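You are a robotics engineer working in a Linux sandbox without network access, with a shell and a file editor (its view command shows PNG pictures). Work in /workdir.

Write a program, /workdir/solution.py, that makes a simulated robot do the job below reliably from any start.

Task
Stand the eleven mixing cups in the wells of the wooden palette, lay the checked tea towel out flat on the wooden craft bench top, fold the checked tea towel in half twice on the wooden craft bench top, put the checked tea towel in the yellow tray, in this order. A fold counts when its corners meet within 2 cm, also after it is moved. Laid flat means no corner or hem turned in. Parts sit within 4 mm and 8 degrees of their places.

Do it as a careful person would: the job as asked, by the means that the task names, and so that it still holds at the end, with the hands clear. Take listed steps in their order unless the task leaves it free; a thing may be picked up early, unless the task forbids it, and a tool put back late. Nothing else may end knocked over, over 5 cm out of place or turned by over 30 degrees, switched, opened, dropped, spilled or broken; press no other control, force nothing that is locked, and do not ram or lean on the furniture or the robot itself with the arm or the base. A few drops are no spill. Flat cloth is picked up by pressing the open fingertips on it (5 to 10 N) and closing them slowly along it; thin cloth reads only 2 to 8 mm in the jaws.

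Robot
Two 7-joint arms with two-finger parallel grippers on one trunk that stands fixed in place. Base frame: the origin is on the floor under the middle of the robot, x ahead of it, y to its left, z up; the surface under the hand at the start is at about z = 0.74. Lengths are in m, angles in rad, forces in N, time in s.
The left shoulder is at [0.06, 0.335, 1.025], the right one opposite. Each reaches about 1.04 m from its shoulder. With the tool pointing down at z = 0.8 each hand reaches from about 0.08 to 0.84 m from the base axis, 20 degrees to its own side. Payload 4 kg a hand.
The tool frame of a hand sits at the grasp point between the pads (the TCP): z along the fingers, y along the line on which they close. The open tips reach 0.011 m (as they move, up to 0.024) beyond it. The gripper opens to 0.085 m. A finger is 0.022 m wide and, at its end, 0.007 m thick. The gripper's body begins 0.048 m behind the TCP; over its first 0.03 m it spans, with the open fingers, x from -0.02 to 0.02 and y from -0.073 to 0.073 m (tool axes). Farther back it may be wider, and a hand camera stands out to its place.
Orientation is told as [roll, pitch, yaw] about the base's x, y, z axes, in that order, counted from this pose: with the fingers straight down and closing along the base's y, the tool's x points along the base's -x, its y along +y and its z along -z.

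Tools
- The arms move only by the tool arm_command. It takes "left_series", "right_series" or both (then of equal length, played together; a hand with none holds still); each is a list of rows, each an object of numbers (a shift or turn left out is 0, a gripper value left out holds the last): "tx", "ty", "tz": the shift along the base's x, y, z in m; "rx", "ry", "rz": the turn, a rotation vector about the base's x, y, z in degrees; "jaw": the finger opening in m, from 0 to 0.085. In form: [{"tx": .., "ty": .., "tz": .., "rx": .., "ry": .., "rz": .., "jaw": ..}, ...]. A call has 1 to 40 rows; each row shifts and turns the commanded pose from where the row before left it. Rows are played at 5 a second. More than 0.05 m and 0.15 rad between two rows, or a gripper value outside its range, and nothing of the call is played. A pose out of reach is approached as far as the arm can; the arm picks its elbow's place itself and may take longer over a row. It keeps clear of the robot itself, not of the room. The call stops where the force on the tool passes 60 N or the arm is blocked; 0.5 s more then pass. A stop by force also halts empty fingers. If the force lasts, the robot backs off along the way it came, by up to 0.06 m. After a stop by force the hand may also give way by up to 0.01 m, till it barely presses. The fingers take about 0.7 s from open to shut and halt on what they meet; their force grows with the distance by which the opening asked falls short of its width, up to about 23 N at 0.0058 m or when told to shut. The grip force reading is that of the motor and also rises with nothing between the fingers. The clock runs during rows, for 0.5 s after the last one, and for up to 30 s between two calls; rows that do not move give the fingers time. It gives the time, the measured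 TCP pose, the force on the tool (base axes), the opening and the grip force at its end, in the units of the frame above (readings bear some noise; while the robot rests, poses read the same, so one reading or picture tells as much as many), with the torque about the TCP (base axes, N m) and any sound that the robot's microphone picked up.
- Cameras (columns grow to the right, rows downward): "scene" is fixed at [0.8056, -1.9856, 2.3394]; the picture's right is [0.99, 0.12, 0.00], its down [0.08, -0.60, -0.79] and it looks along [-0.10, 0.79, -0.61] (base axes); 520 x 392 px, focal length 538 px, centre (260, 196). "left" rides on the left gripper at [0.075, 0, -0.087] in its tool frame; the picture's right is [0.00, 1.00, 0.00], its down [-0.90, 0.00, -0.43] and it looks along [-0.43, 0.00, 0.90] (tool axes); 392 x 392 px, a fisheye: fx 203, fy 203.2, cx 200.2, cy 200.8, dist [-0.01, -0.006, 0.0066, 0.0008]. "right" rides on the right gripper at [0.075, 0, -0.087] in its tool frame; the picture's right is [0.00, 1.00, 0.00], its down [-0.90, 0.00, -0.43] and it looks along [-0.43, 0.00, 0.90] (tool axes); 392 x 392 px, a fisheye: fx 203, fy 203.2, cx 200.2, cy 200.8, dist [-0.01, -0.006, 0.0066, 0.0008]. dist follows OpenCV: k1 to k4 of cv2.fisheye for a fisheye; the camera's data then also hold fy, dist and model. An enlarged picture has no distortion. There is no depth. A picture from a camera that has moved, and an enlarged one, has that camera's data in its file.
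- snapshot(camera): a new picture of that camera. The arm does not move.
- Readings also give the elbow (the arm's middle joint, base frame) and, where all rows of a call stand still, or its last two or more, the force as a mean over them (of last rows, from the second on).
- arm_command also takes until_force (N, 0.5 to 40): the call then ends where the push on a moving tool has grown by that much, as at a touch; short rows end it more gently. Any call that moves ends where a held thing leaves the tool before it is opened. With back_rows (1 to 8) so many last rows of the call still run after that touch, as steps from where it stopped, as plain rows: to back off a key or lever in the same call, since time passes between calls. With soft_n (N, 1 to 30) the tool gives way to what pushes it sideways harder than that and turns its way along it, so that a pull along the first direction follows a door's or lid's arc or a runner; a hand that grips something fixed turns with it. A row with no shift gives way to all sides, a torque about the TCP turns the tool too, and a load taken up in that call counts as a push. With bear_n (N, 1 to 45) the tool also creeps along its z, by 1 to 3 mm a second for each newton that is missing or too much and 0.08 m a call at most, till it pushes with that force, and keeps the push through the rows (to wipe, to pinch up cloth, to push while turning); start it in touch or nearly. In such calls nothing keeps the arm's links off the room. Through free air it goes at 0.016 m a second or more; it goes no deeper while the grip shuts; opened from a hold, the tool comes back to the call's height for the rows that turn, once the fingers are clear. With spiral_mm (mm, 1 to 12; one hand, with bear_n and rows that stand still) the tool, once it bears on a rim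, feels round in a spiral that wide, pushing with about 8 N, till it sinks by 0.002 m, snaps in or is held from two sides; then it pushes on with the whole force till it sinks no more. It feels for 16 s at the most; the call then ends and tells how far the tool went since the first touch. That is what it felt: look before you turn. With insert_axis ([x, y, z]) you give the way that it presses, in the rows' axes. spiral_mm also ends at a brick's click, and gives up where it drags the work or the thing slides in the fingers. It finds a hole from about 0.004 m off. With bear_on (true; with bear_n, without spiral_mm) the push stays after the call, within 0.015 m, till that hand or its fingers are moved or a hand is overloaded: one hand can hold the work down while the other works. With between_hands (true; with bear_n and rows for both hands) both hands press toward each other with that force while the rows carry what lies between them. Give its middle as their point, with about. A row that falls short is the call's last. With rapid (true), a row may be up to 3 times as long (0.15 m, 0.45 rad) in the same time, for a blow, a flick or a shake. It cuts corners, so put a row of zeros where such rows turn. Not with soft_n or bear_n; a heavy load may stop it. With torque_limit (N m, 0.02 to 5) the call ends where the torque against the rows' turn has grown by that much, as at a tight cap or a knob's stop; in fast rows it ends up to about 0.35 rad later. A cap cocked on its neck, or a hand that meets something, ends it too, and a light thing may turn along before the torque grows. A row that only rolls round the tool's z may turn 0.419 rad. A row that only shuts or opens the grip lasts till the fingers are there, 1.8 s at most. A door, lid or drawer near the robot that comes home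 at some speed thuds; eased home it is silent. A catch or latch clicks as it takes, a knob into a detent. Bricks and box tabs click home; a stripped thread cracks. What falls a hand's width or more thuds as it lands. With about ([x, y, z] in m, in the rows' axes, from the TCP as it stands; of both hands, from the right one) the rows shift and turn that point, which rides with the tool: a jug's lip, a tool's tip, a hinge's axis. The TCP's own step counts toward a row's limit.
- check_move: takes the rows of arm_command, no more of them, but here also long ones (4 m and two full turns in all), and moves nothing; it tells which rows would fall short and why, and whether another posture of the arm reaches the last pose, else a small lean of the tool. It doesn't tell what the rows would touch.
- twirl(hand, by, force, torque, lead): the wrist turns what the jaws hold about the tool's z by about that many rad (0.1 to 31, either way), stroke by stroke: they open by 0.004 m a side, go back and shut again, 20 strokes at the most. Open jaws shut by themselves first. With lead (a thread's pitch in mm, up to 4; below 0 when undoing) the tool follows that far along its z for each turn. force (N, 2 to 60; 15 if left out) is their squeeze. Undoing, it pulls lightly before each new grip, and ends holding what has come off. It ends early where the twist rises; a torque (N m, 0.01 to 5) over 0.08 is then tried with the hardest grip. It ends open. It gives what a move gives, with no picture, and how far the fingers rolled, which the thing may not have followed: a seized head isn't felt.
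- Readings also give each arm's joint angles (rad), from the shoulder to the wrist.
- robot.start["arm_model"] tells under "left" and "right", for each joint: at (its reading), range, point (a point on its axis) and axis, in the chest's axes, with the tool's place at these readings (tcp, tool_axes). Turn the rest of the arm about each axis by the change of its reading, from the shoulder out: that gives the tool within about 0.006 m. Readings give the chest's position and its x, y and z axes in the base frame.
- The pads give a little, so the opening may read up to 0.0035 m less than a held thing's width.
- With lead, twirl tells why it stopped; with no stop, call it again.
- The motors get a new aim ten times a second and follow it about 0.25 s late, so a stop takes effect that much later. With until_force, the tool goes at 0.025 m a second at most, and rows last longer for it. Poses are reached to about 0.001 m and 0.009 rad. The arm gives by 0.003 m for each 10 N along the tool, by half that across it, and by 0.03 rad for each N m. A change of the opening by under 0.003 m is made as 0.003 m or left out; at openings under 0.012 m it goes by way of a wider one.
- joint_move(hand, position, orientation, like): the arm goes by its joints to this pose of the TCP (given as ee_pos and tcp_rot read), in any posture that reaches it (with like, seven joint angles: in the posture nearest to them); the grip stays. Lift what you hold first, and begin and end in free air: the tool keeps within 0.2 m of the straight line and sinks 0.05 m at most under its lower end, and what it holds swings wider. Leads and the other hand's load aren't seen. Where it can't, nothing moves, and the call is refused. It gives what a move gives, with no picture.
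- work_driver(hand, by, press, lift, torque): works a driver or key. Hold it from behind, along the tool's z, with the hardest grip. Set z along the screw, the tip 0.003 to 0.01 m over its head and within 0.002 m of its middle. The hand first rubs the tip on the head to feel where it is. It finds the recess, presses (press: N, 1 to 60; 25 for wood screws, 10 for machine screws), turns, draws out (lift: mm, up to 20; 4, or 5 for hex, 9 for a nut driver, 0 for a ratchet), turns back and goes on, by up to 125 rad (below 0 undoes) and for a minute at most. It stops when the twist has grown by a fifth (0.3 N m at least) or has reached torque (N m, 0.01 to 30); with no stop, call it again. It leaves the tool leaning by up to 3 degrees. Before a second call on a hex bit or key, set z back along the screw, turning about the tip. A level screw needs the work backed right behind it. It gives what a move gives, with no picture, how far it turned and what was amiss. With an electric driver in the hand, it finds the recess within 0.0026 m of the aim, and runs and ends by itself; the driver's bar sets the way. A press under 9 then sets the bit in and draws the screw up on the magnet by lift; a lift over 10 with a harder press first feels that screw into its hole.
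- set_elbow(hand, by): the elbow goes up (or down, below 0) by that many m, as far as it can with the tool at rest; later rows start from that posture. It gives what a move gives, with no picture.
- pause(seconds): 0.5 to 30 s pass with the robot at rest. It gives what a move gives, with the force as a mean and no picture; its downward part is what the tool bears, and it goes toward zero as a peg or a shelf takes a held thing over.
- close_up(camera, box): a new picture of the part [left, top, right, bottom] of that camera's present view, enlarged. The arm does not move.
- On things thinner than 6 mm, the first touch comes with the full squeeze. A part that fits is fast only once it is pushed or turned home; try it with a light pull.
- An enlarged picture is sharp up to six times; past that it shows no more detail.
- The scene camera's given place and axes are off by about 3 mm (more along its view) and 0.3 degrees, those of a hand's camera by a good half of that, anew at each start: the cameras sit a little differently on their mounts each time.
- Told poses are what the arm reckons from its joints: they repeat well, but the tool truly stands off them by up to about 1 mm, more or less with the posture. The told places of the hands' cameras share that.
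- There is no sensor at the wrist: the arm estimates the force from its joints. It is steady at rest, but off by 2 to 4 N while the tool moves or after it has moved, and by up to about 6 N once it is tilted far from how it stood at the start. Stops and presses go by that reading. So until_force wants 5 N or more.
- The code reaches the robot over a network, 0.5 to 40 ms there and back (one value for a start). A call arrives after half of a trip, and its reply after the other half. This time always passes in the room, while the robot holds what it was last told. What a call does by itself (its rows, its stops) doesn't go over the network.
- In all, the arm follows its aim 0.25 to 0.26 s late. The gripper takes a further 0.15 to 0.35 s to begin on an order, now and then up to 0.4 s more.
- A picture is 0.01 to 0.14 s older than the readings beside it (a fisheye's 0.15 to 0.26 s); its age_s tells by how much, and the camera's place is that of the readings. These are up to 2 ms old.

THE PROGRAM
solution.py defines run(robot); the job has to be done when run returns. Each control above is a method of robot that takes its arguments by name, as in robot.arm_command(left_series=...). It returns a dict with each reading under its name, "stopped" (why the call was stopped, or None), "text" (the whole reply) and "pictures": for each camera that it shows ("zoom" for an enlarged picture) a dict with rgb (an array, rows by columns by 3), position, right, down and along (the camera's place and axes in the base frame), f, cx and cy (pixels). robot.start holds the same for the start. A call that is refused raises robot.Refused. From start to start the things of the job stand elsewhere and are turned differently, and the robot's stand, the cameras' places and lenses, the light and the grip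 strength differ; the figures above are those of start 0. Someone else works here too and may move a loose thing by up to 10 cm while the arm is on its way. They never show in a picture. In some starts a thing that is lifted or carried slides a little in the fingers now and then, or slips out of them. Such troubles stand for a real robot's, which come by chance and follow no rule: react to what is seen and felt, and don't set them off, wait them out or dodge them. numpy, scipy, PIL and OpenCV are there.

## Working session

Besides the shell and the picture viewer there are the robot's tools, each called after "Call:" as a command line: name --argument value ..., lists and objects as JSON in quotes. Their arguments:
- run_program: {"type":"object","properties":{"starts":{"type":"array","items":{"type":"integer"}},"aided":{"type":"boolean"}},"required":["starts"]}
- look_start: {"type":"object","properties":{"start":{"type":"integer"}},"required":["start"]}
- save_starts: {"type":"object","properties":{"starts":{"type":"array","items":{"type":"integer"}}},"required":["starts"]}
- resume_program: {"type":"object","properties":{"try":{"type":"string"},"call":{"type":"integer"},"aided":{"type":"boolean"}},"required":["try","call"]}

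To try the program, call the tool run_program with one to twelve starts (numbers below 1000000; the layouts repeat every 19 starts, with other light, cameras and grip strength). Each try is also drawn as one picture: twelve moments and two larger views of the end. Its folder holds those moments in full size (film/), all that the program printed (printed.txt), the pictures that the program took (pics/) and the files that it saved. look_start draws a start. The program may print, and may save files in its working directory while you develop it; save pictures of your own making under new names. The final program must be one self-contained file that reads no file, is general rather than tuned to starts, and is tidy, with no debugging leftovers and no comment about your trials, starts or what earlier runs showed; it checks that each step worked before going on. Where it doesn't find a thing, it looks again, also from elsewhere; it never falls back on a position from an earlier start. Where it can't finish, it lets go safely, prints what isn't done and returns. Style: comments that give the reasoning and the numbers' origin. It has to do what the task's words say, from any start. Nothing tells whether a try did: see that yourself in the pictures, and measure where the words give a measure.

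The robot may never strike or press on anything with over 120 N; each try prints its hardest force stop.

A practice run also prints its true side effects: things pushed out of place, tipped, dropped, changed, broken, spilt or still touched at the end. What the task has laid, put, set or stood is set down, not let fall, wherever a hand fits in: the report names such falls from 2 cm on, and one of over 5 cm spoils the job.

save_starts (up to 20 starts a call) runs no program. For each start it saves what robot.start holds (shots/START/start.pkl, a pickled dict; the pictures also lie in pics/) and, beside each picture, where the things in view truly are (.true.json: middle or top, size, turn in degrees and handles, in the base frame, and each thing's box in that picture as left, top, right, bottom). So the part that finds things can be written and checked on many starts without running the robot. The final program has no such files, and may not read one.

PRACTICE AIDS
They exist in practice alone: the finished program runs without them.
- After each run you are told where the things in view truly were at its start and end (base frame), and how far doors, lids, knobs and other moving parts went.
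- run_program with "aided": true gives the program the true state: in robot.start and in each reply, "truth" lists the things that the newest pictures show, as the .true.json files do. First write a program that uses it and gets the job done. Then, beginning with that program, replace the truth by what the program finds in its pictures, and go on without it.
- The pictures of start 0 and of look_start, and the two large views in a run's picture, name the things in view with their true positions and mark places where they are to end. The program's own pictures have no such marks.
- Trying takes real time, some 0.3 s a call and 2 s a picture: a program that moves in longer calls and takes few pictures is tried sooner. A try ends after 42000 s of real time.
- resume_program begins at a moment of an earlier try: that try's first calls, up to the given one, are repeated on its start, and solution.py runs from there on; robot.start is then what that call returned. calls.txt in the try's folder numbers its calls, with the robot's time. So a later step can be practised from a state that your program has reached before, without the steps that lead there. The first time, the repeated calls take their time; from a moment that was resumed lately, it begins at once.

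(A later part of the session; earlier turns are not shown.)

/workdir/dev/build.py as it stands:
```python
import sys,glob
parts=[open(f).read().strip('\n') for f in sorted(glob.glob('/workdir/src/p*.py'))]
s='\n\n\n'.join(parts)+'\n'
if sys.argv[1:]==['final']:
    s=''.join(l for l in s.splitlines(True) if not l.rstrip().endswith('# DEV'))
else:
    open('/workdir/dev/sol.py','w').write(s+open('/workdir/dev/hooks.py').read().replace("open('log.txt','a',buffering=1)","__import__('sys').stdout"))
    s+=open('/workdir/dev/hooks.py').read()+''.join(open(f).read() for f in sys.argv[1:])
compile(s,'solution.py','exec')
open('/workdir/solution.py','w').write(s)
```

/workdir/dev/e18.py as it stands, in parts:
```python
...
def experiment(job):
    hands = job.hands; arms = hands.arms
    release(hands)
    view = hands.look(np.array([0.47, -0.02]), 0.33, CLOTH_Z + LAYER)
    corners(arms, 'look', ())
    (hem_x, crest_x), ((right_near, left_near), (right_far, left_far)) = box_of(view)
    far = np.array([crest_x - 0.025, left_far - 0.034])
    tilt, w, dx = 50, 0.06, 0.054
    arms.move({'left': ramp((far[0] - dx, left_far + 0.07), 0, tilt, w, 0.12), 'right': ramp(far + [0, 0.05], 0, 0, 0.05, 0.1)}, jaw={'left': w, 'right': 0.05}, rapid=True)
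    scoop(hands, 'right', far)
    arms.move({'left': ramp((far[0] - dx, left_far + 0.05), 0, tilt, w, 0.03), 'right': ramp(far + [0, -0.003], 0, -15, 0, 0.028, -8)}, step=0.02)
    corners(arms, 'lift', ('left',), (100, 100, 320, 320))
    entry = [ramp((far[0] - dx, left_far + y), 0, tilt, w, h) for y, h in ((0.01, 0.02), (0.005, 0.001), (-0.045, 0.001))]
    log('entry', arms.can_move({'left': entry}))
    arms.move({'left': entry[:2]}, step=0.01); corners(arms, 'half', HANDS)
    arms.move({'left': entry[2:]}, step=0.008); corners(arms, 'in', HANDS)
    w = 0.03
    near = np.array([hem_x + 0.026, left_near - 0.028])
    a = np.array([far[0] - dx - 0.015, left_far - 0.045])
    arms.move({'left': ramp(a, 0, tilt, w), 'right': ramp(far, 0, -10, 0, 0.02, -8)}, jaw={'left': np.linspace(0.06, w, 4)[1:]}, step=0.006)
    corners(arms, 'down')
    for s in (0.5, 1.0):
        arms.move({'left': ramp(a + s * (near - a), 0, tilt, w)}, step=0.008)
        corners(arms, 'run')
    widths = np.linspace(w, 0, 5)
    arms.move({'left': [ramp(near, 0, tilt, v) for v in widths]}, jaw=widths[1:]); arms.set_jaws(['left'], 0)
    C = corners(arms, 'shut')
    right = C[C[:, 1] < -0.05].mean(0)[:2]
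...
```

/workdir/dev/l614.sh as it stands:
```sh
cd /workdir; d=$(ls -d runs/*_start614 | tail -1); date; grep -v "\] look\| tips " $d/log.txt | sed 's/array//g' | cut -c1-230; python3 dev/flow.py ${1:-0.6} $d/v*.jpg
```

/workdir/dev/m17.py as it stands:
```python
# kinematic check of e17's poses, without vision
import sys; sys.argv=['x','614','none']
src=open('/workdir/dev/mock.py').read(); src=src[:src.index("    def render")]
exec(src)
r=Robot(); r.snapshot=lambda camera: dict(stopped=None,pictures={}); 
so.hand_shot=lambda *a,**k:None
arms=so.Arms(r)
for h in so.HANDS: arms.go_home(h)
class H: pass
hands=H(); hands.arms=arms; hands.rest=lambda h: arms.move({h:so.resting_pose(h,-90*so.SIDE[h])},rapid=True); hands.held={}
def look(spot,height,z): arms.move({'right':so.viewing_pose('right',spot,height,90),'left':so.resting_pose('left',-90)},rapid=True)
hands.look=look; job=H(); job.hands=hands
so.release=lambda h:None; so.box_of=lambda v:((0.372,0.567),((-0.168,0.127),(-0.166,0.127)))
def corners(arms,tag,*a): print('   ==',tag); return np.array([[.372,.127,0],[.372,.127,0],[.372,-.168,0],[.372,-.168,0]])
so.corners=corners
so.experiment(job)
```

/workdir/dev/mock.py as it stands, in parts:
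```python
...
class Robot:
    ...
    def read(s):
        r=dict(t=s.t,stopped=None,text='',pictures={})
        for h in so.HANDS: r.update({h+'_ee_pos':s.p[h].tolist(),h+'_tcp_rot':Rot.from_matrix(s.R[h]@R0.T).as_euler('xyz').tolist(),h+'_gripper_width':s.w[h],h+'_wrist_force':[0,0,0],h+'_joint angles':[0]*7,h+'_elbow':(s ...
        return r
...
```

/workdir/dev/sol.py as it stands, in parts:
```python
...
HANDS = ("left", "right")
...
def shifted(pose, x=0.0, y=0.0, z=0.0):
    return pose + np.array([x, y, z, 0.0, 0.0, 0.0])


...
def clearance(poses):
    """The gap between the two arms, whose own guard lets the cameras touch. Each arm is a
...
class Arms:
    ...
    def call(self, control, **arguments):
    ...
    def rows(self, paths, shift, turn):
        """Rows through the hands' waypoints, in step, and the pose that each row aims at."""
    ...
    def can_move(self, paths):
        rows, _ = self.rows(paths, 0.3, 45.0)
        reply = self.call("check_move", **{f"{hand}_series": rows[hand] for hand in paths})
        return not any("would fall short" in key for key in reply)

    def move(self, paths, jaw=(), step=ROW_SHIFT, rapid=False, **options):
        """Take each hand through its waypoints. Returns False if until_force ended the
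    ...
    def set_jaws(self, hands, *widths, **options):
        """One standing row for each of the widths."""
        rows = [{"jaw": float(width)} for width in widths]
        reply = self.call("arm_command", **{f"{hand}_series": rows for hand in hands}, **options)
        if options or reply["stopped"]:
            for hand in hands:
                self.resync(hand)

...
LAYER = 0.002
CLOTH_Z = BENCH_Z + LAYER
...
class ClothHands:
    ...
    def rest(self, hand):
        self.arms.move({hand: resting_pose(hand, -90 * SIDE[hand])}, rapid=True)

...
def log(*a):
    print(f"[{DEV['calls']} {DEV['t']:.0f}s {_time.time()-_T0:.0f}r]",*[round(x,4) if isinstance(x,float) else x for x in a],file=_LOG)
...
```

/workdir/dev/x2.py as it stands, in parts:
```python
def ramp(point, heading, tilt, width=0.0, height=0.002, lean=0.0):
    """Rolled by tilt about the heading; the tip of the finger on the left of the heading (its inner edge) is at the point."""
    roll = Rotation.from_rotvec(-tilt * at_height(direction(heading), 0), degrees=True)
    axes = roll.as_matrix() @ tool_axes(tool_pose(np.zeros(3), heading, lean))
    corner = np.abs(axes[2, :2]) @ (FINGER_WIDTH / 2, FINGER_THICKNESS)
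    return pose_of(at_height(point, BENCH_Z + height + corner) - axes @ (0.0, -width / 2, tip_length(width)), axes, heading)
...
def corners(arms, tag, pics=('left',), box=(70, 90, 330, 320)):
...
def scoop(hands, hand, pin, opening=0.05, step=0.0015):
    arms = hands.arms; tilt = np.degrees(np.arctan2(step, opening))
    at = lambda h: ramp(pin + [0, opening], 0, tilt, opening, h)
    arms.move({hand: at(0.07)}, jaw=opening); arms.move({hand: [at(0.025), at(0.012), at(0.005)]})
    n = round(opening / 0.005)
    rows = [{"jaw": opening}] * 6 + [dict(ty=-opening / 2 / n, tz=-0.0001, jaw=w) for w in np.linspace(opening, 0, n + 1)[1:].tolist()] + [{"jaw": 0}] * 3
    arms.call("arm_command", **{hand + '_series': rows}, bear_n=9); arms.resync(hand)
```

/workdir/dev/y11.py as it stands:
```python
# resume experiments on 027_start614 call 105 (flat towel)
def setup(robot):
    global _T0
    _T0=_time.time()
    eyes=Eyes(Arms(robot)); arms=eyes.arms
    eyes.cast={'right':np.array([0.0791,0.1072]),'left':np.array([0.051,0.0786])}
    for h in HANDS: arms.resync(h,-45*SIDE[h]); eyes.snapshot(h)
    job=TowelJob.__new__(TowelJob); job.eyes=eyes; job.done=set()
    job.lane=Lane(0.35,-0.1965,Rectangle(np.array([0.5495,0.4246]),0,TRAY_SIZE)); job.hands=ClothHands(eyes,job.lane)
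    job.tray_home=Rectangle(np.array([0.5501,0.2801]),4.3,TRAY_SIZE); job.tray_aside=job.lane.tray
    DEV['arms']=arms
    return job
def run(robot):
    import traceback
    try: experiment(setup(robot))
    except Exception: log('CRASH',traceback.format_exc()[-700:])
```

```bash
cd /workdir && sed -i "s/0, -15, 0, 0.028, -8)/0, -22, 0, 0.028, -8)/; s/ramp(far, 0, -10, 0, 0.02, -8)/ramp(far, 0, -22, 0, 0.02, -8)/; s/left_far + 0.07), 0, tilt, w, 0.12)/left_far + 0.085), 0, tilt, w, 0.12)/" dev/e18.py && python3 dev/build.py dev/y11.py dev/x2.py dev/e18.py && KIN=1 python3 dev/m17.py | cut -c1-60 | head -16
```

```text
3 clear 0.252 | l [0.42  0.34  1.006] span,q5,q6,q6,q7,ely [
   == look
4 clear 0.049 | l [0.488 0.189 0.885] span,q5,q6,q6,q7,ely [
5 clear 0.045 | r [0.542 0.118 0.808] span,q5,q6,q6,q7,ely [
6 clear 0.043 | r [0.542 0.118 0.743] span,q5,q6,q6,q7,ely [
7 clear 0.043 | r [0.542 0.093 0.742] span,q5,q6,q6,q7,ely [
8 clear 0.071 | l [0.488 0.154 0.795] span,q5,q6,q6,q7,ely [
   == lift
10 clear 0.034 | l [0.488 0.109 0.766] span,q5,q6,q6,q7,ely 
   == half
11 clear -0.003 | l [0.488 0.059 0.766] span,q5,q6,q6,q7,ely
   == in
12 clear 0.001 | l [0.473 0.072 0.758] span,q5,q6,q6,q7,ely 
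   == down
13 clear 0.019 | l [0.436 0.08  0.758] span,q5,q6,q6,q7,ely 
   == run
```

Call:
resume_program --try "064_start614" --call 123 --aided true

```text
start 614: the program ran to its end; ended at 248 s after 69 calls; force stops 0; side effects: towel tray was pushed out of place; picture: runs/066_start614/film.png
truly, at the start (base frame, m): mixing cup middle [0.37, -0.241, 0.758], turned -164.0 degrees; mixing cup middle [0.418, -0.297, 0.764], turned -90.0 degrees; mixing cup middle [0.429, -0.344, 0.764], turned -93.0 degrees; mixing cup middle [0.418, -0.429, 0.764], turned -90.0 degrees; mixing cup middle [0.476, -0.244, 0.764], turned -93.0 degrees; mixing cup middle [0.474, -0.33, 0.764], turned -90.0 degrees; mixing cup middle [0.474, -0.396, 0.764], turned -90.0 degrees; mixing cup middle [0.459, -0.493, 0.756], turned 177.0 degrees; mixing cup middle [0.53, -0.297, 0.764], turned -90.0 degrees; mixing cup middle [0.53, -0.363, 0.764], turned -90.0 degrees; mixing cup middle [0.53, -0.429, 0.764], turned -90.0 degrees; checked tea towel middle [0.577, -0.058, 0.756], its own corners [[0.531, -0.104, 0.741], [0.517, 0.024, 0.741], [0.614, 0.053, 0.741], [0.62, -0.137, 0.741]], 29% lying open; towel tray top [0.552, 0.28, 0.744], turned -86.0 degrees; cup board middle [0.56, -0.33, 0.748], turned -90.0 degrees; wooden palette middle [0.65, -0.33, 0.758], turned -90.0 degrees; yellow tray middle [0.552, 0.28, 0.752], turned -86.0 degrees
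truly, at the end (base frame, m): mixing cup middle [0.37, -0.241, 0.758], turned -164.0 degrees; mixing cup middle [0.418, -0.297, 0.764], turned -90.0 degrees; mixing cup middle [0.429, -0.344, 0.764], turned -93.0 degrees; mixing cup middle [0.418, -0.429, 0.764], turned -90.0 degrees; mixing cup middle [0.476, -0.244, 0.764], turned -93.0 degrees; mixing cup middle [0.474, -0.33, 0.764], turned -90.0 degrees; mixing cup middle [0.474, -0.396, 0.764], turned -90.0 degrees; mixing cup middle [0.459, -0.493, 0.756], turned 177.0 degrees; mixing cup middle [0.53, -0.297, 0.764], turned -90.0 degrees; mixing cup middle [0.53, -0.363, 0.764], turned -90.0 degrees; mixing cup middle [0.53, -0.429, 0.764], turned -90.0 degrees; checked tea towel middle [0.475, -0.096, 0.745], its own corners [[0.391, -0.176, 0.743], [0.395, -0.165, 0.747], [0.375, -0.164, 0.741], [0.374, -0.154, 0.741]], 27% lying open; wooden craft bench top top [0.745, -0.005, 0.74], turned -90.0 degrees; towel tray top [0.553, 0.424, 0.744], turned -90.0 degrees; cup board middle [0.56, -0.33, 0.748], turned -90.0 degrees; wooden palette middle [0.65, -0.33, 0.758], turned -90.0 degrees
```

```bash
cd /workdir && sh dev/l614.sh 1.0
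```

```text
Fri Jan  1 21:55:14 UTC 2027
[11 188s 22r]   TRUE  [[0.372, 0.129, 0.743], [0.374, 0.124, 0.741], [0.377, -0.173, 0.741], [0.376, -0.163, 0.742]] 0.51 0.753
[12 188s 23r] box [0.374 0.572] [([-0.171,  0.127]), ([-0.169,  0.123])]
[13 193s 27r]   ELBOW y 0.4499
[19 204s 89r] lift GAP 304 [[405, 136, 743], [407, 128, 741], [378, -167, 741], [377, -156, 742]] [0.0601, 0.0029] [ 0.4 -1.4  2.1]
[20 204s 89r] entry True
[24 207s 111r] half GAP 304 [[405, 136, 743], [407, 128, 741], [378, -167, 741], [377, -156, 742]] [0.0601, 0.0029] [ 1.  -1.5  1.4]
[28 210s 140r] in GAP 303 [[405, 135, 743], [408, 128, 741], [378, -167, 741], [377, -156, 742]] [0.0601, 0.0029] [ 0.4 -3.3  0.4]
[31 214s 168r] down GAP 304 [[404, 136, 742], [408, 128, 741], [378, -167, 741], [377, -156, 742]] [0.0304, 0.0029] [-0.3 -0.9  2.8]
[34 217s 195r] run GAP 301 [[398, 133, 760], [401, 125, 754], [378, -167, 741], [377, -156, 742]] [0.0304, 0.0029] [-0.7 -1.9  1.7]
[35 218s 211r]   ELBOW y 0.5031
[37 220s 223r] run GAP 295 [[396, 126, 774], [399, 120, 766], [378, -167, 741], [377, -156, 742]] [0.0304, 0.0029] [ 1.  -1.3  2.1]
[41 224s 259r] shut GAP 295 [[398, 126, 774], [400, 120, 767], [377, -166, 741], [377, -156, 742]] [0.0024, 0.0029] [ 2.1 -1.   4.3]
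[42 224s 259r]   !! check_move  left hand would fall short: row 2, 3, 4 (row 2: the arm would meet the other arm; short by 0.011 m and 0.052 rad; another posture of the arm reaches the last pose)
[44 224s 260r]   !! check_move  left hand would fall short: row 2, 3, 4 (row 2: the arm would meet the other arm; short by 0.012 m and 0.052 rad; another posture of the arm reaches the last pose)
[46 224s 261r]   !! check_move  left hand would fall short: row 3, 4 (row 3: the arm would meet the other arm; short by 0.1 m and 0.401 rad; another posture of the arm reaches the last pose)
[47 224s 261r]   !! check_move  left hand would fall short: row 3 (row 3: the arm would meet the other arm; short by 0.008 m and 0.035 rad; another posture of the arm reaches the last pose)
[48 224s 262r]   !! check_move  left hand would fall short: row 3 (row 3: the arm would meet the other arm; short by 0.014 m and 0.052 rad; another posture of the arm reaches the last pose)
[49 224s 262r] can [(10, -5, -20), (10, -15, -20), (20, -5, -20)] {'left': ([ 0.401, -0.134]), 'right': ([ 0.55 , -0.129])}
[53 229s 292r] top GAP 219 [[392, -14, 898], [396, -14, 890], [378, -166, 741], [377, -156, 742]] [0.0024, 0.0029] [ 0.8 -2.9  2.8]
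[57 233s 318r] over GAP 49 [[394, -152, 785], [398, -149, 780], [375, -164, 741], [375, -154, 742]] [0.0024, 0.0029] [-0.2  1.1  1.8]
[68 248s 340r]   TRUE  [[0.391, -0.176, 0.743], [0.395, -0.165, 0.747], [0.375, -0.164, 0.741], [0.374, -0.154, 0.741]] 0.27 0.769
[69 248s 341r] END GAP 28 [[391, -176, 743], [395, -165, 747], [375, -164, 741], [374, -154, 741]] [0.0851, 0.0851] [ 0.7 -1.6  0.6]
(1576, 1576, 3)
```

View /workdir/view/m.jpg

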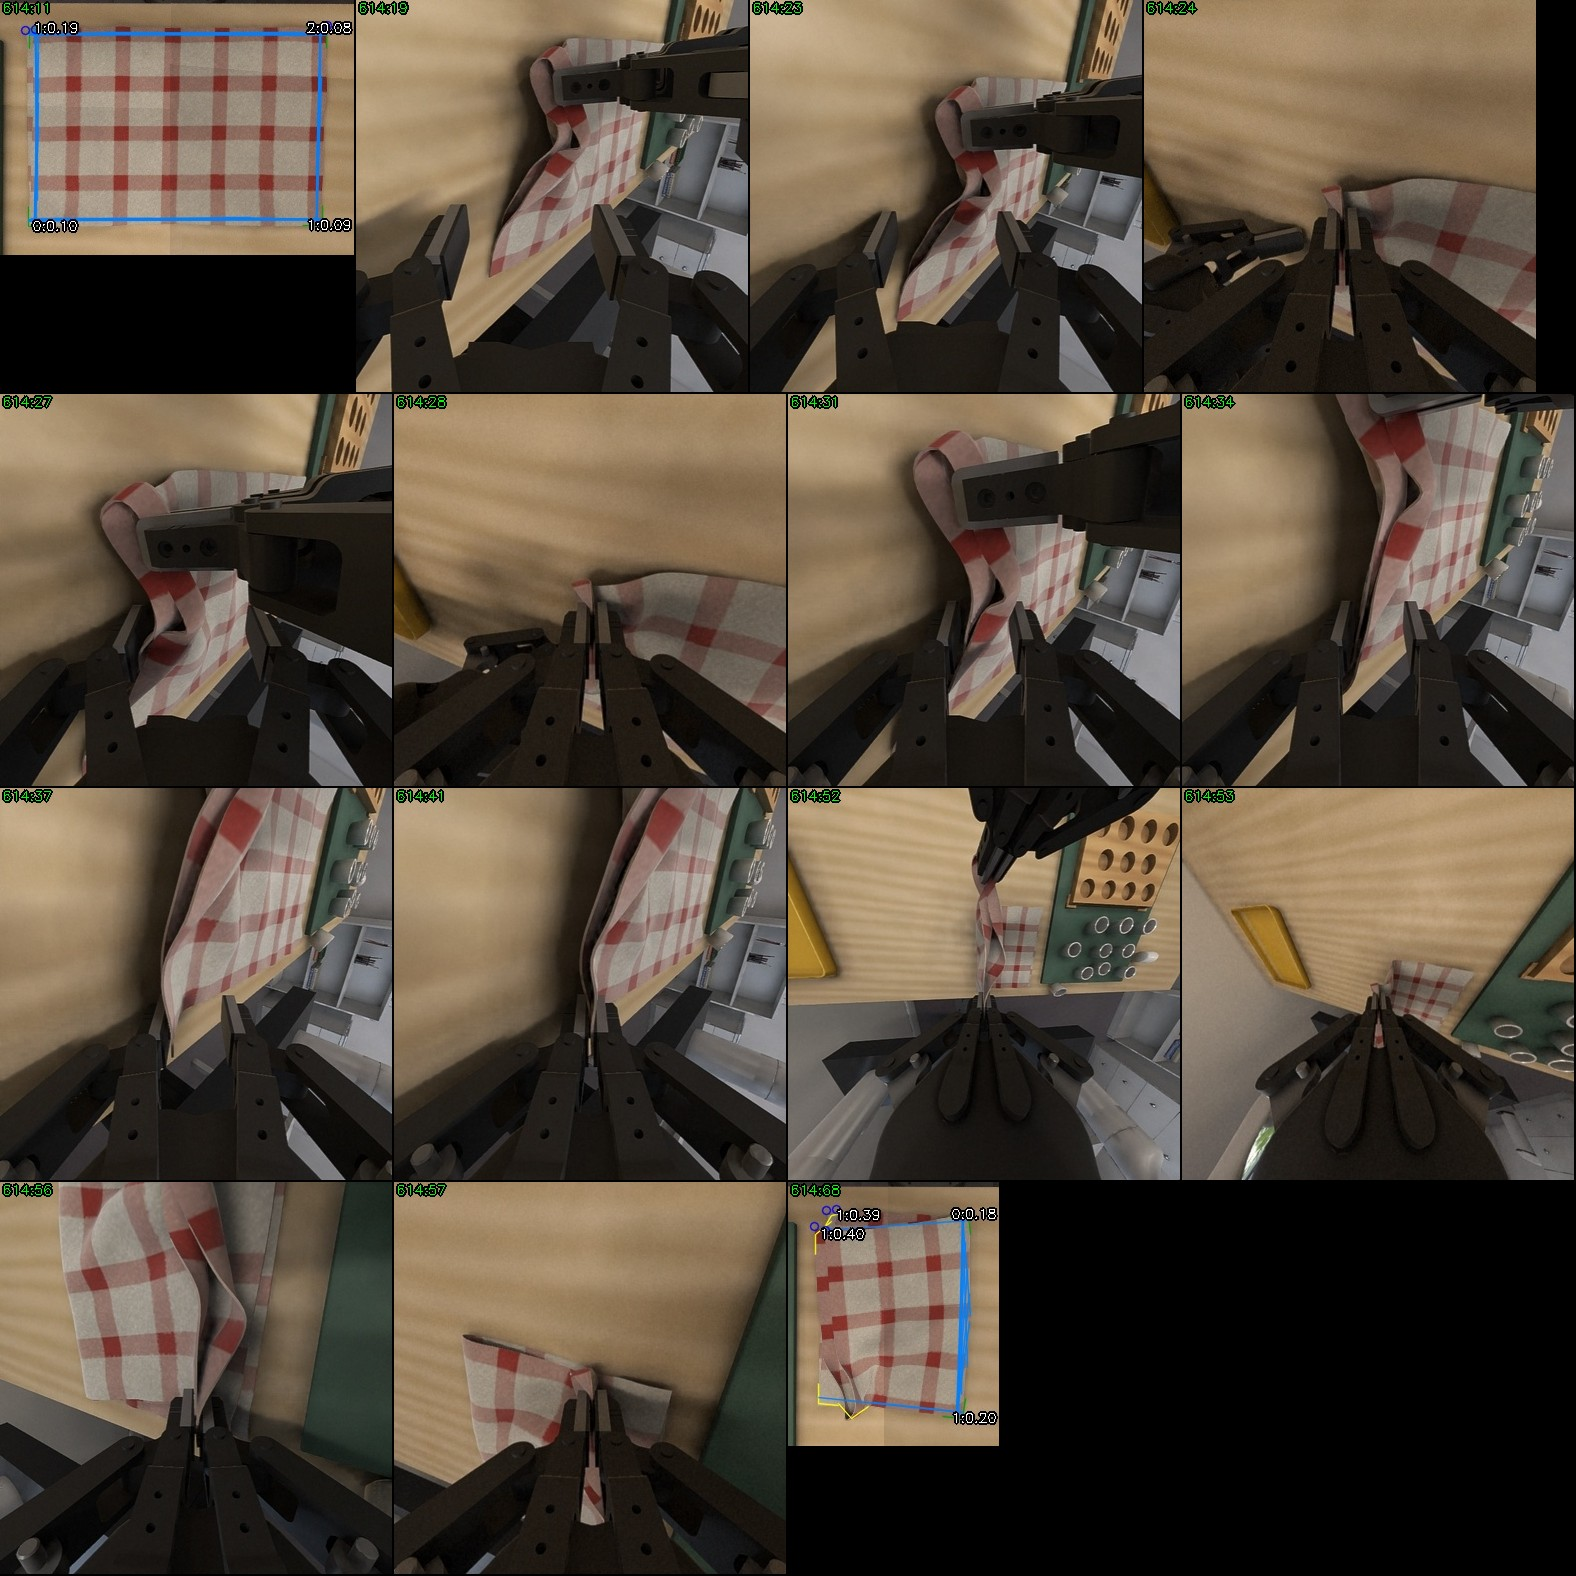

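```bash
cd /workdir
python3 - <<'E'
s=open('dev/e18.py').read()
a=s.index("    far = np.array([crest_x")
s=s[:a]+'''    far = np.array([crest_x - INSET, left_far - 0.034])
    tilt, w, dx = 50, 0.06, 0.052
    el = lambda tag: log('  elbow', tag, arms.readings['left_elbow'])
    arms.move({'left': ramp((hem_x + 0.0, left_far + 0.06), 0, 35, w, 0.09), 'right': ramp(far + [0, 0.05], 0, 0, 0.05, 0.1)}, jaw={'left': w, 'right': 0.05}, rapid=True)
    el('wait'); arms.call('set_elbow', hand='left', by=0.1); el('set')
    scoop(hands, 'right', far)
    arms.move({'right': ramp(far + [0, -0.003], 0, -22, 0, 0.028, -8)}, step=0.02)
    C = corners(arms, 'lift', ('left',), (90, 60, 310, 280)); arms.call('snapshot', camera='left')
    corner = C[C[:, 1] > -0.05].mean(0)[:2]
    entry = [ramp((far[0] - dx, left_far + y), 0, tilt, w, h) for y, h in ((0.02, 0.035), (0.005, 0.001), (-0.045, 0.001))]
    log('entry', arms.can_move({'left': entry}), clearance({'left': entry[-1], 'right': arms.aim['right']}))
    arms.move({'left': entry[:2]}, step=0.02); corners(arms, 'half'); el('half')
    arms.move({'left': entry[2:]}, step=0.008); corners(arms, 'in'); el('in')
    w = 0.03
    near = corner + [0.018, -0.03]
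    a = np.array([far[0] - dx - 0.012, left_far - 0.042])
    arms.move({'left': [ramp(a, 0, tilt, w), ramp(near, 0, tilt, w)], 'right': [ramp(far, 0, -22, 0, 0.02, -8)] * 2}, jaw={'left': np.linspace(0.06, w, 4)[1:]}, step=0.007)
    corners(arms, 'run'); el('run')
    widths = np.linspace(w, 0, 5)
    arms.move({'left': [ramp(near, 0, tilt, v) for v in widths]}, jaw=widths[1:]); arms.set_jaws(['left'], 0)
    C = corners(arms, 'shut'); log('near', near, corner)
    right = C[C[:, 1] < -0.05].mean(0)[:2]
    goals = dict(left=right + [0.024 + 0.002, 0.03 + 0.005], right=np.array([far[0], right_far + 0.036]))
    S = ((0.1, 0.04, 40, 0.3), (0.5, 0.12, 5, 1), (0.85, 0.06, -20, 1), (1.0, 0.008, -30, 1)); found = []
    for ll, rl, roll in sorted(itertools.product((10, 15, 20, 25), (-5, -10, -15), (-22, -32)), key=lambda c: c[0] - 0.6 * c[1] - 0.3 * c[2]):
        paths = dict(left=[ramp(near + s * (goals['left'] - near), 0, t, 0, h, ln * ll) for s, h, t, ln in S],
                     right=[ramp(far + s * (goals['right'] - far), 0, roll, 0, h * 0.9, rl) for s, h, t, ln in S])
        _, aims = arms.rows(paths, 0.02, 5)
        cl = min(clearance(dict(left=l, right=r)) for l, r in list(zip(aims['left'], aims['right']))[3:])
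        if cl > 0.008 and arms.can_move(paths): found.append((ll, rl, roll, round(cl, 3), paths))
        if len(found) > 2: break
    log('can', [f[:4] for f in found], goals); paths = found[0][4]
    arms.move({h: p[:2] for h, p in paths.items()}, step=0.02); corners(arms, 'top', HANDS, (60, 40, 340, 320)); el('top')
    arms.move({h: p[2:] for h, p in paths.items()}, step=0.015); corners(arms, 'over', HANDS)
    arms.set_jaws(['right'], 0.016); hands.held.clear()
    arms.move({'right': [shifted(arms.aim['right'], 0, -a, u) for a, u in ((0.02, -0.003), (0.042, -0.003), (0.05, 0.09))]}, step=0.01)
    corners(arms, 'wiped')
    arms.move({'right': shifted(arms.aim['right'], 0.0, -0.1, 0.1)})
    arms.set_jaws(['left'], 0.016)
    arms.move({'left': [shifted(arms.aim['left'], 0, -a, u) for a, u in ((0.03, 0.02), (0.035, 0.1))]}, step=0.012)
    hands.rest('left')
    view = hands.look(np.array([0.46, -0.09]), 0.3, CLOTH_Z + 3 * LAYER)
    corners(arms, 'END', ('right',), (60, 40, 340, 320))
INSET = 0.042
'''
open('dev/e19.py','w').write(s)
s=open('dev/m17.py').read().replace("[[.372,.127,0],[.372,.127,0],","[[.405,.132,0],[.405,.132,0],")
open('dev/m17.py','w').write(s+"\nprint(open('log.txt').read())\n")
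E
python3 dev/build.py dev/y11.py dev/x2.py dev/e19.py && KIN=1 python3 dev/m17.py | cut -c1-190
```

```text
3 clear 0.252 | l [0.42  0.34  1.006] span,q5,q6,q6,q7,ely [0.51 0.02 1.24 1.39 1.58 0.34] | r [ 0.47  -0.095  0.959] span,q5,q6,q6,q7,ely [ 0.55  0.18  1.22  1.38  0.9  -0.28]
   == look
4 clear 0.063 | l [0.372 0.16  0.847] span,q5,q6,q6,q7,ely [0.47 0.93 0.7  1.21 1.5  0.37] | r [0.525 0.118 0.837] span,q5,q6,q6,q7,ely [ 0.67  0.18  1.18  1.27  0.78 -0.09]
SET_ELBOW left
6 clear 0.060 | r [0.525 0.118 0.808] span,q5,q6,q6,q7,ely [ 0.67  0.02  1.25  1.25  0.76 -0.08]
7 clear 0.058 | r [0.525 0.118 0.743] span,q5,q6,q6,q7,ely [ 0.66  0.02  1.12  1.2   0.76 -0.07]
8 clear 0.058 | r [0.525 0.093 0.742] span,q5,q6,q6,q7,ely [ 0.66  0.02  1.06  1.12  0.76 -0.07]
9 clear 0.098 | r [0.525 0.09  0.772] span,q5,q6,q6,q7,ely [ 0.63  0.25  0.86  0.99  0.65 -0.11]
   == lift
12 clear 0.033 | l [0.473 0.109 0.766] span,q5,q6,q6,q7,ely [0.42 1.14 0.71 0.81 1.14 0.42]
   == half
13 clear -0.004 | l [0.473 0.059 0.766] span,q5,q6,q6,q7,ely [0.42 1.23 0.66 0.73 1.14 0.42]
   == in
14 clear -0.000 | l [0.423 0.092 0.758] span,q5,q6,q6,q7,ely [0.41 1.31 0.62 0.66 1.36 0.44] | r [0.525 0.093 0.764] span,q5,q6,q6,q7,ely [ 0.6   0.25  0.85  0.85  0.35 -0.2 ]
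   == run
15 clear 0.046 | l [0.423 0.102 0.747] span,q5,q6,q6,q7,ely [0.37 1.31 0.62 0.62 1.39 0.44]
16 clear 0.055 | l [0.423 0.102 0.747] span,q5,q6,q6,q7,ely [0.37 1.3  0.62 0.62 1.39 0.44]
   == shut
20 clear 0.028 | l [ 0.411 -0.016  0.862] span,q5,q6,q6,q7,ely [0.47 1.38 0.35 0.7  1.35 0.42] | r [ 0.525 -0.018  0.851] span,q5,q6,q6,q7,ely [ 0.59  0.25  0.77  0.89  0.34 -0.21]
   == top
21 clear 0.017 | l [ 0.398 -0.133  0.753] span,q5,q6,q6,q7,ely [0.69 0.29 0.75 1.56 0.93 0.11] | r [ 0.525 -0.13   0.75 ] span,q5,q6,q6,q7,ely [ 0.54  0.26  0.69  0.88  0.21 -0.29]
   == over
22 clear 0.022 | r [ 0.525 -0.13   0.75 ] span,q5,q6,q6,q7,ely [ 0.5   0.25  0.69  0.69  0.04 -0.35]
23 clear 0.016 | r [ 0.525 -0.18   0.84 ] span,q5,q6,q6,q7,ely [ 0.51  0.24  0.69  0.92  0.11 -0.35]
   == wiped
24 clear 0.040 | r [ 0.525 -0.28   0.94 ] span,q5,q6,q6,q7,ely [ 0.55  0.23  0.99  1.25  0.17 -0.39]
25 clear 0.097 | l [ 0.398 -0.133  0.753] span,q5,q6,q6,q7,ely [ 0.69  0.17  1.56  1.56  0.93 -0.06]
26 clear 0.055 | l [ 0.394 -0.158  0.851] span,q5,q6,q6,q7,ely [ 0.72  0.18  1.6   1.86  0.96 -0.05]
27 clear 0.072 | l [0.42  0.34  1.006] span,q5,q6,q6,q7,ely [0.69 0.13 1.11 1.67 1.71 0.31]
28 clear 0.324 | l [0.42  0.34  1.006] span,q5,q6,q6,q7,ely [0.48 0.09 1.25 1.25 1.71 0.31] | r [ 0.46  -0.165  0.929] span,q5,q6,q6,q7,ely [ 0.54  0.29  1.08  1.22  0.91 -0.34]
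   == END
[4 20s 0r]   elbow wait [0.23994705704762567, 0.34429099760535276, 1.4054914375165306]
[5 20s 0r]   elbow set [0.23994705704762567, 0.34429099760535276, 1.4054914375165306]
[11 28s 0r] entry True -0.0044
[12 30s 0r]   elbow half [0.39114127884093947, 0.358824804759845, 1.283879956979567]
[13 32s 0r]   elbow in [0.3914985083542729, 0.31871751522305947, 1.2840069876439257]
[14 34s 0r]   elbow run [0.3905363344651282, 0.34662700126765544, 1.2854832901356223]
[16 37s 0r] near [0.423 0.102] [0.405 0.132]
[19 37s 0r] can [(10, -5, -22, 0.017), (10, -5, -32, 0.02), (10, -10, -22, 0.027)] {'left': array([ 0.398, -0.133]), 'right': array([ 0.525, -0.13 ])}
[20 39s 0r]   elbow top [0.1934928994813586, 0.18814251474338473, 1.3962863111025814]
```

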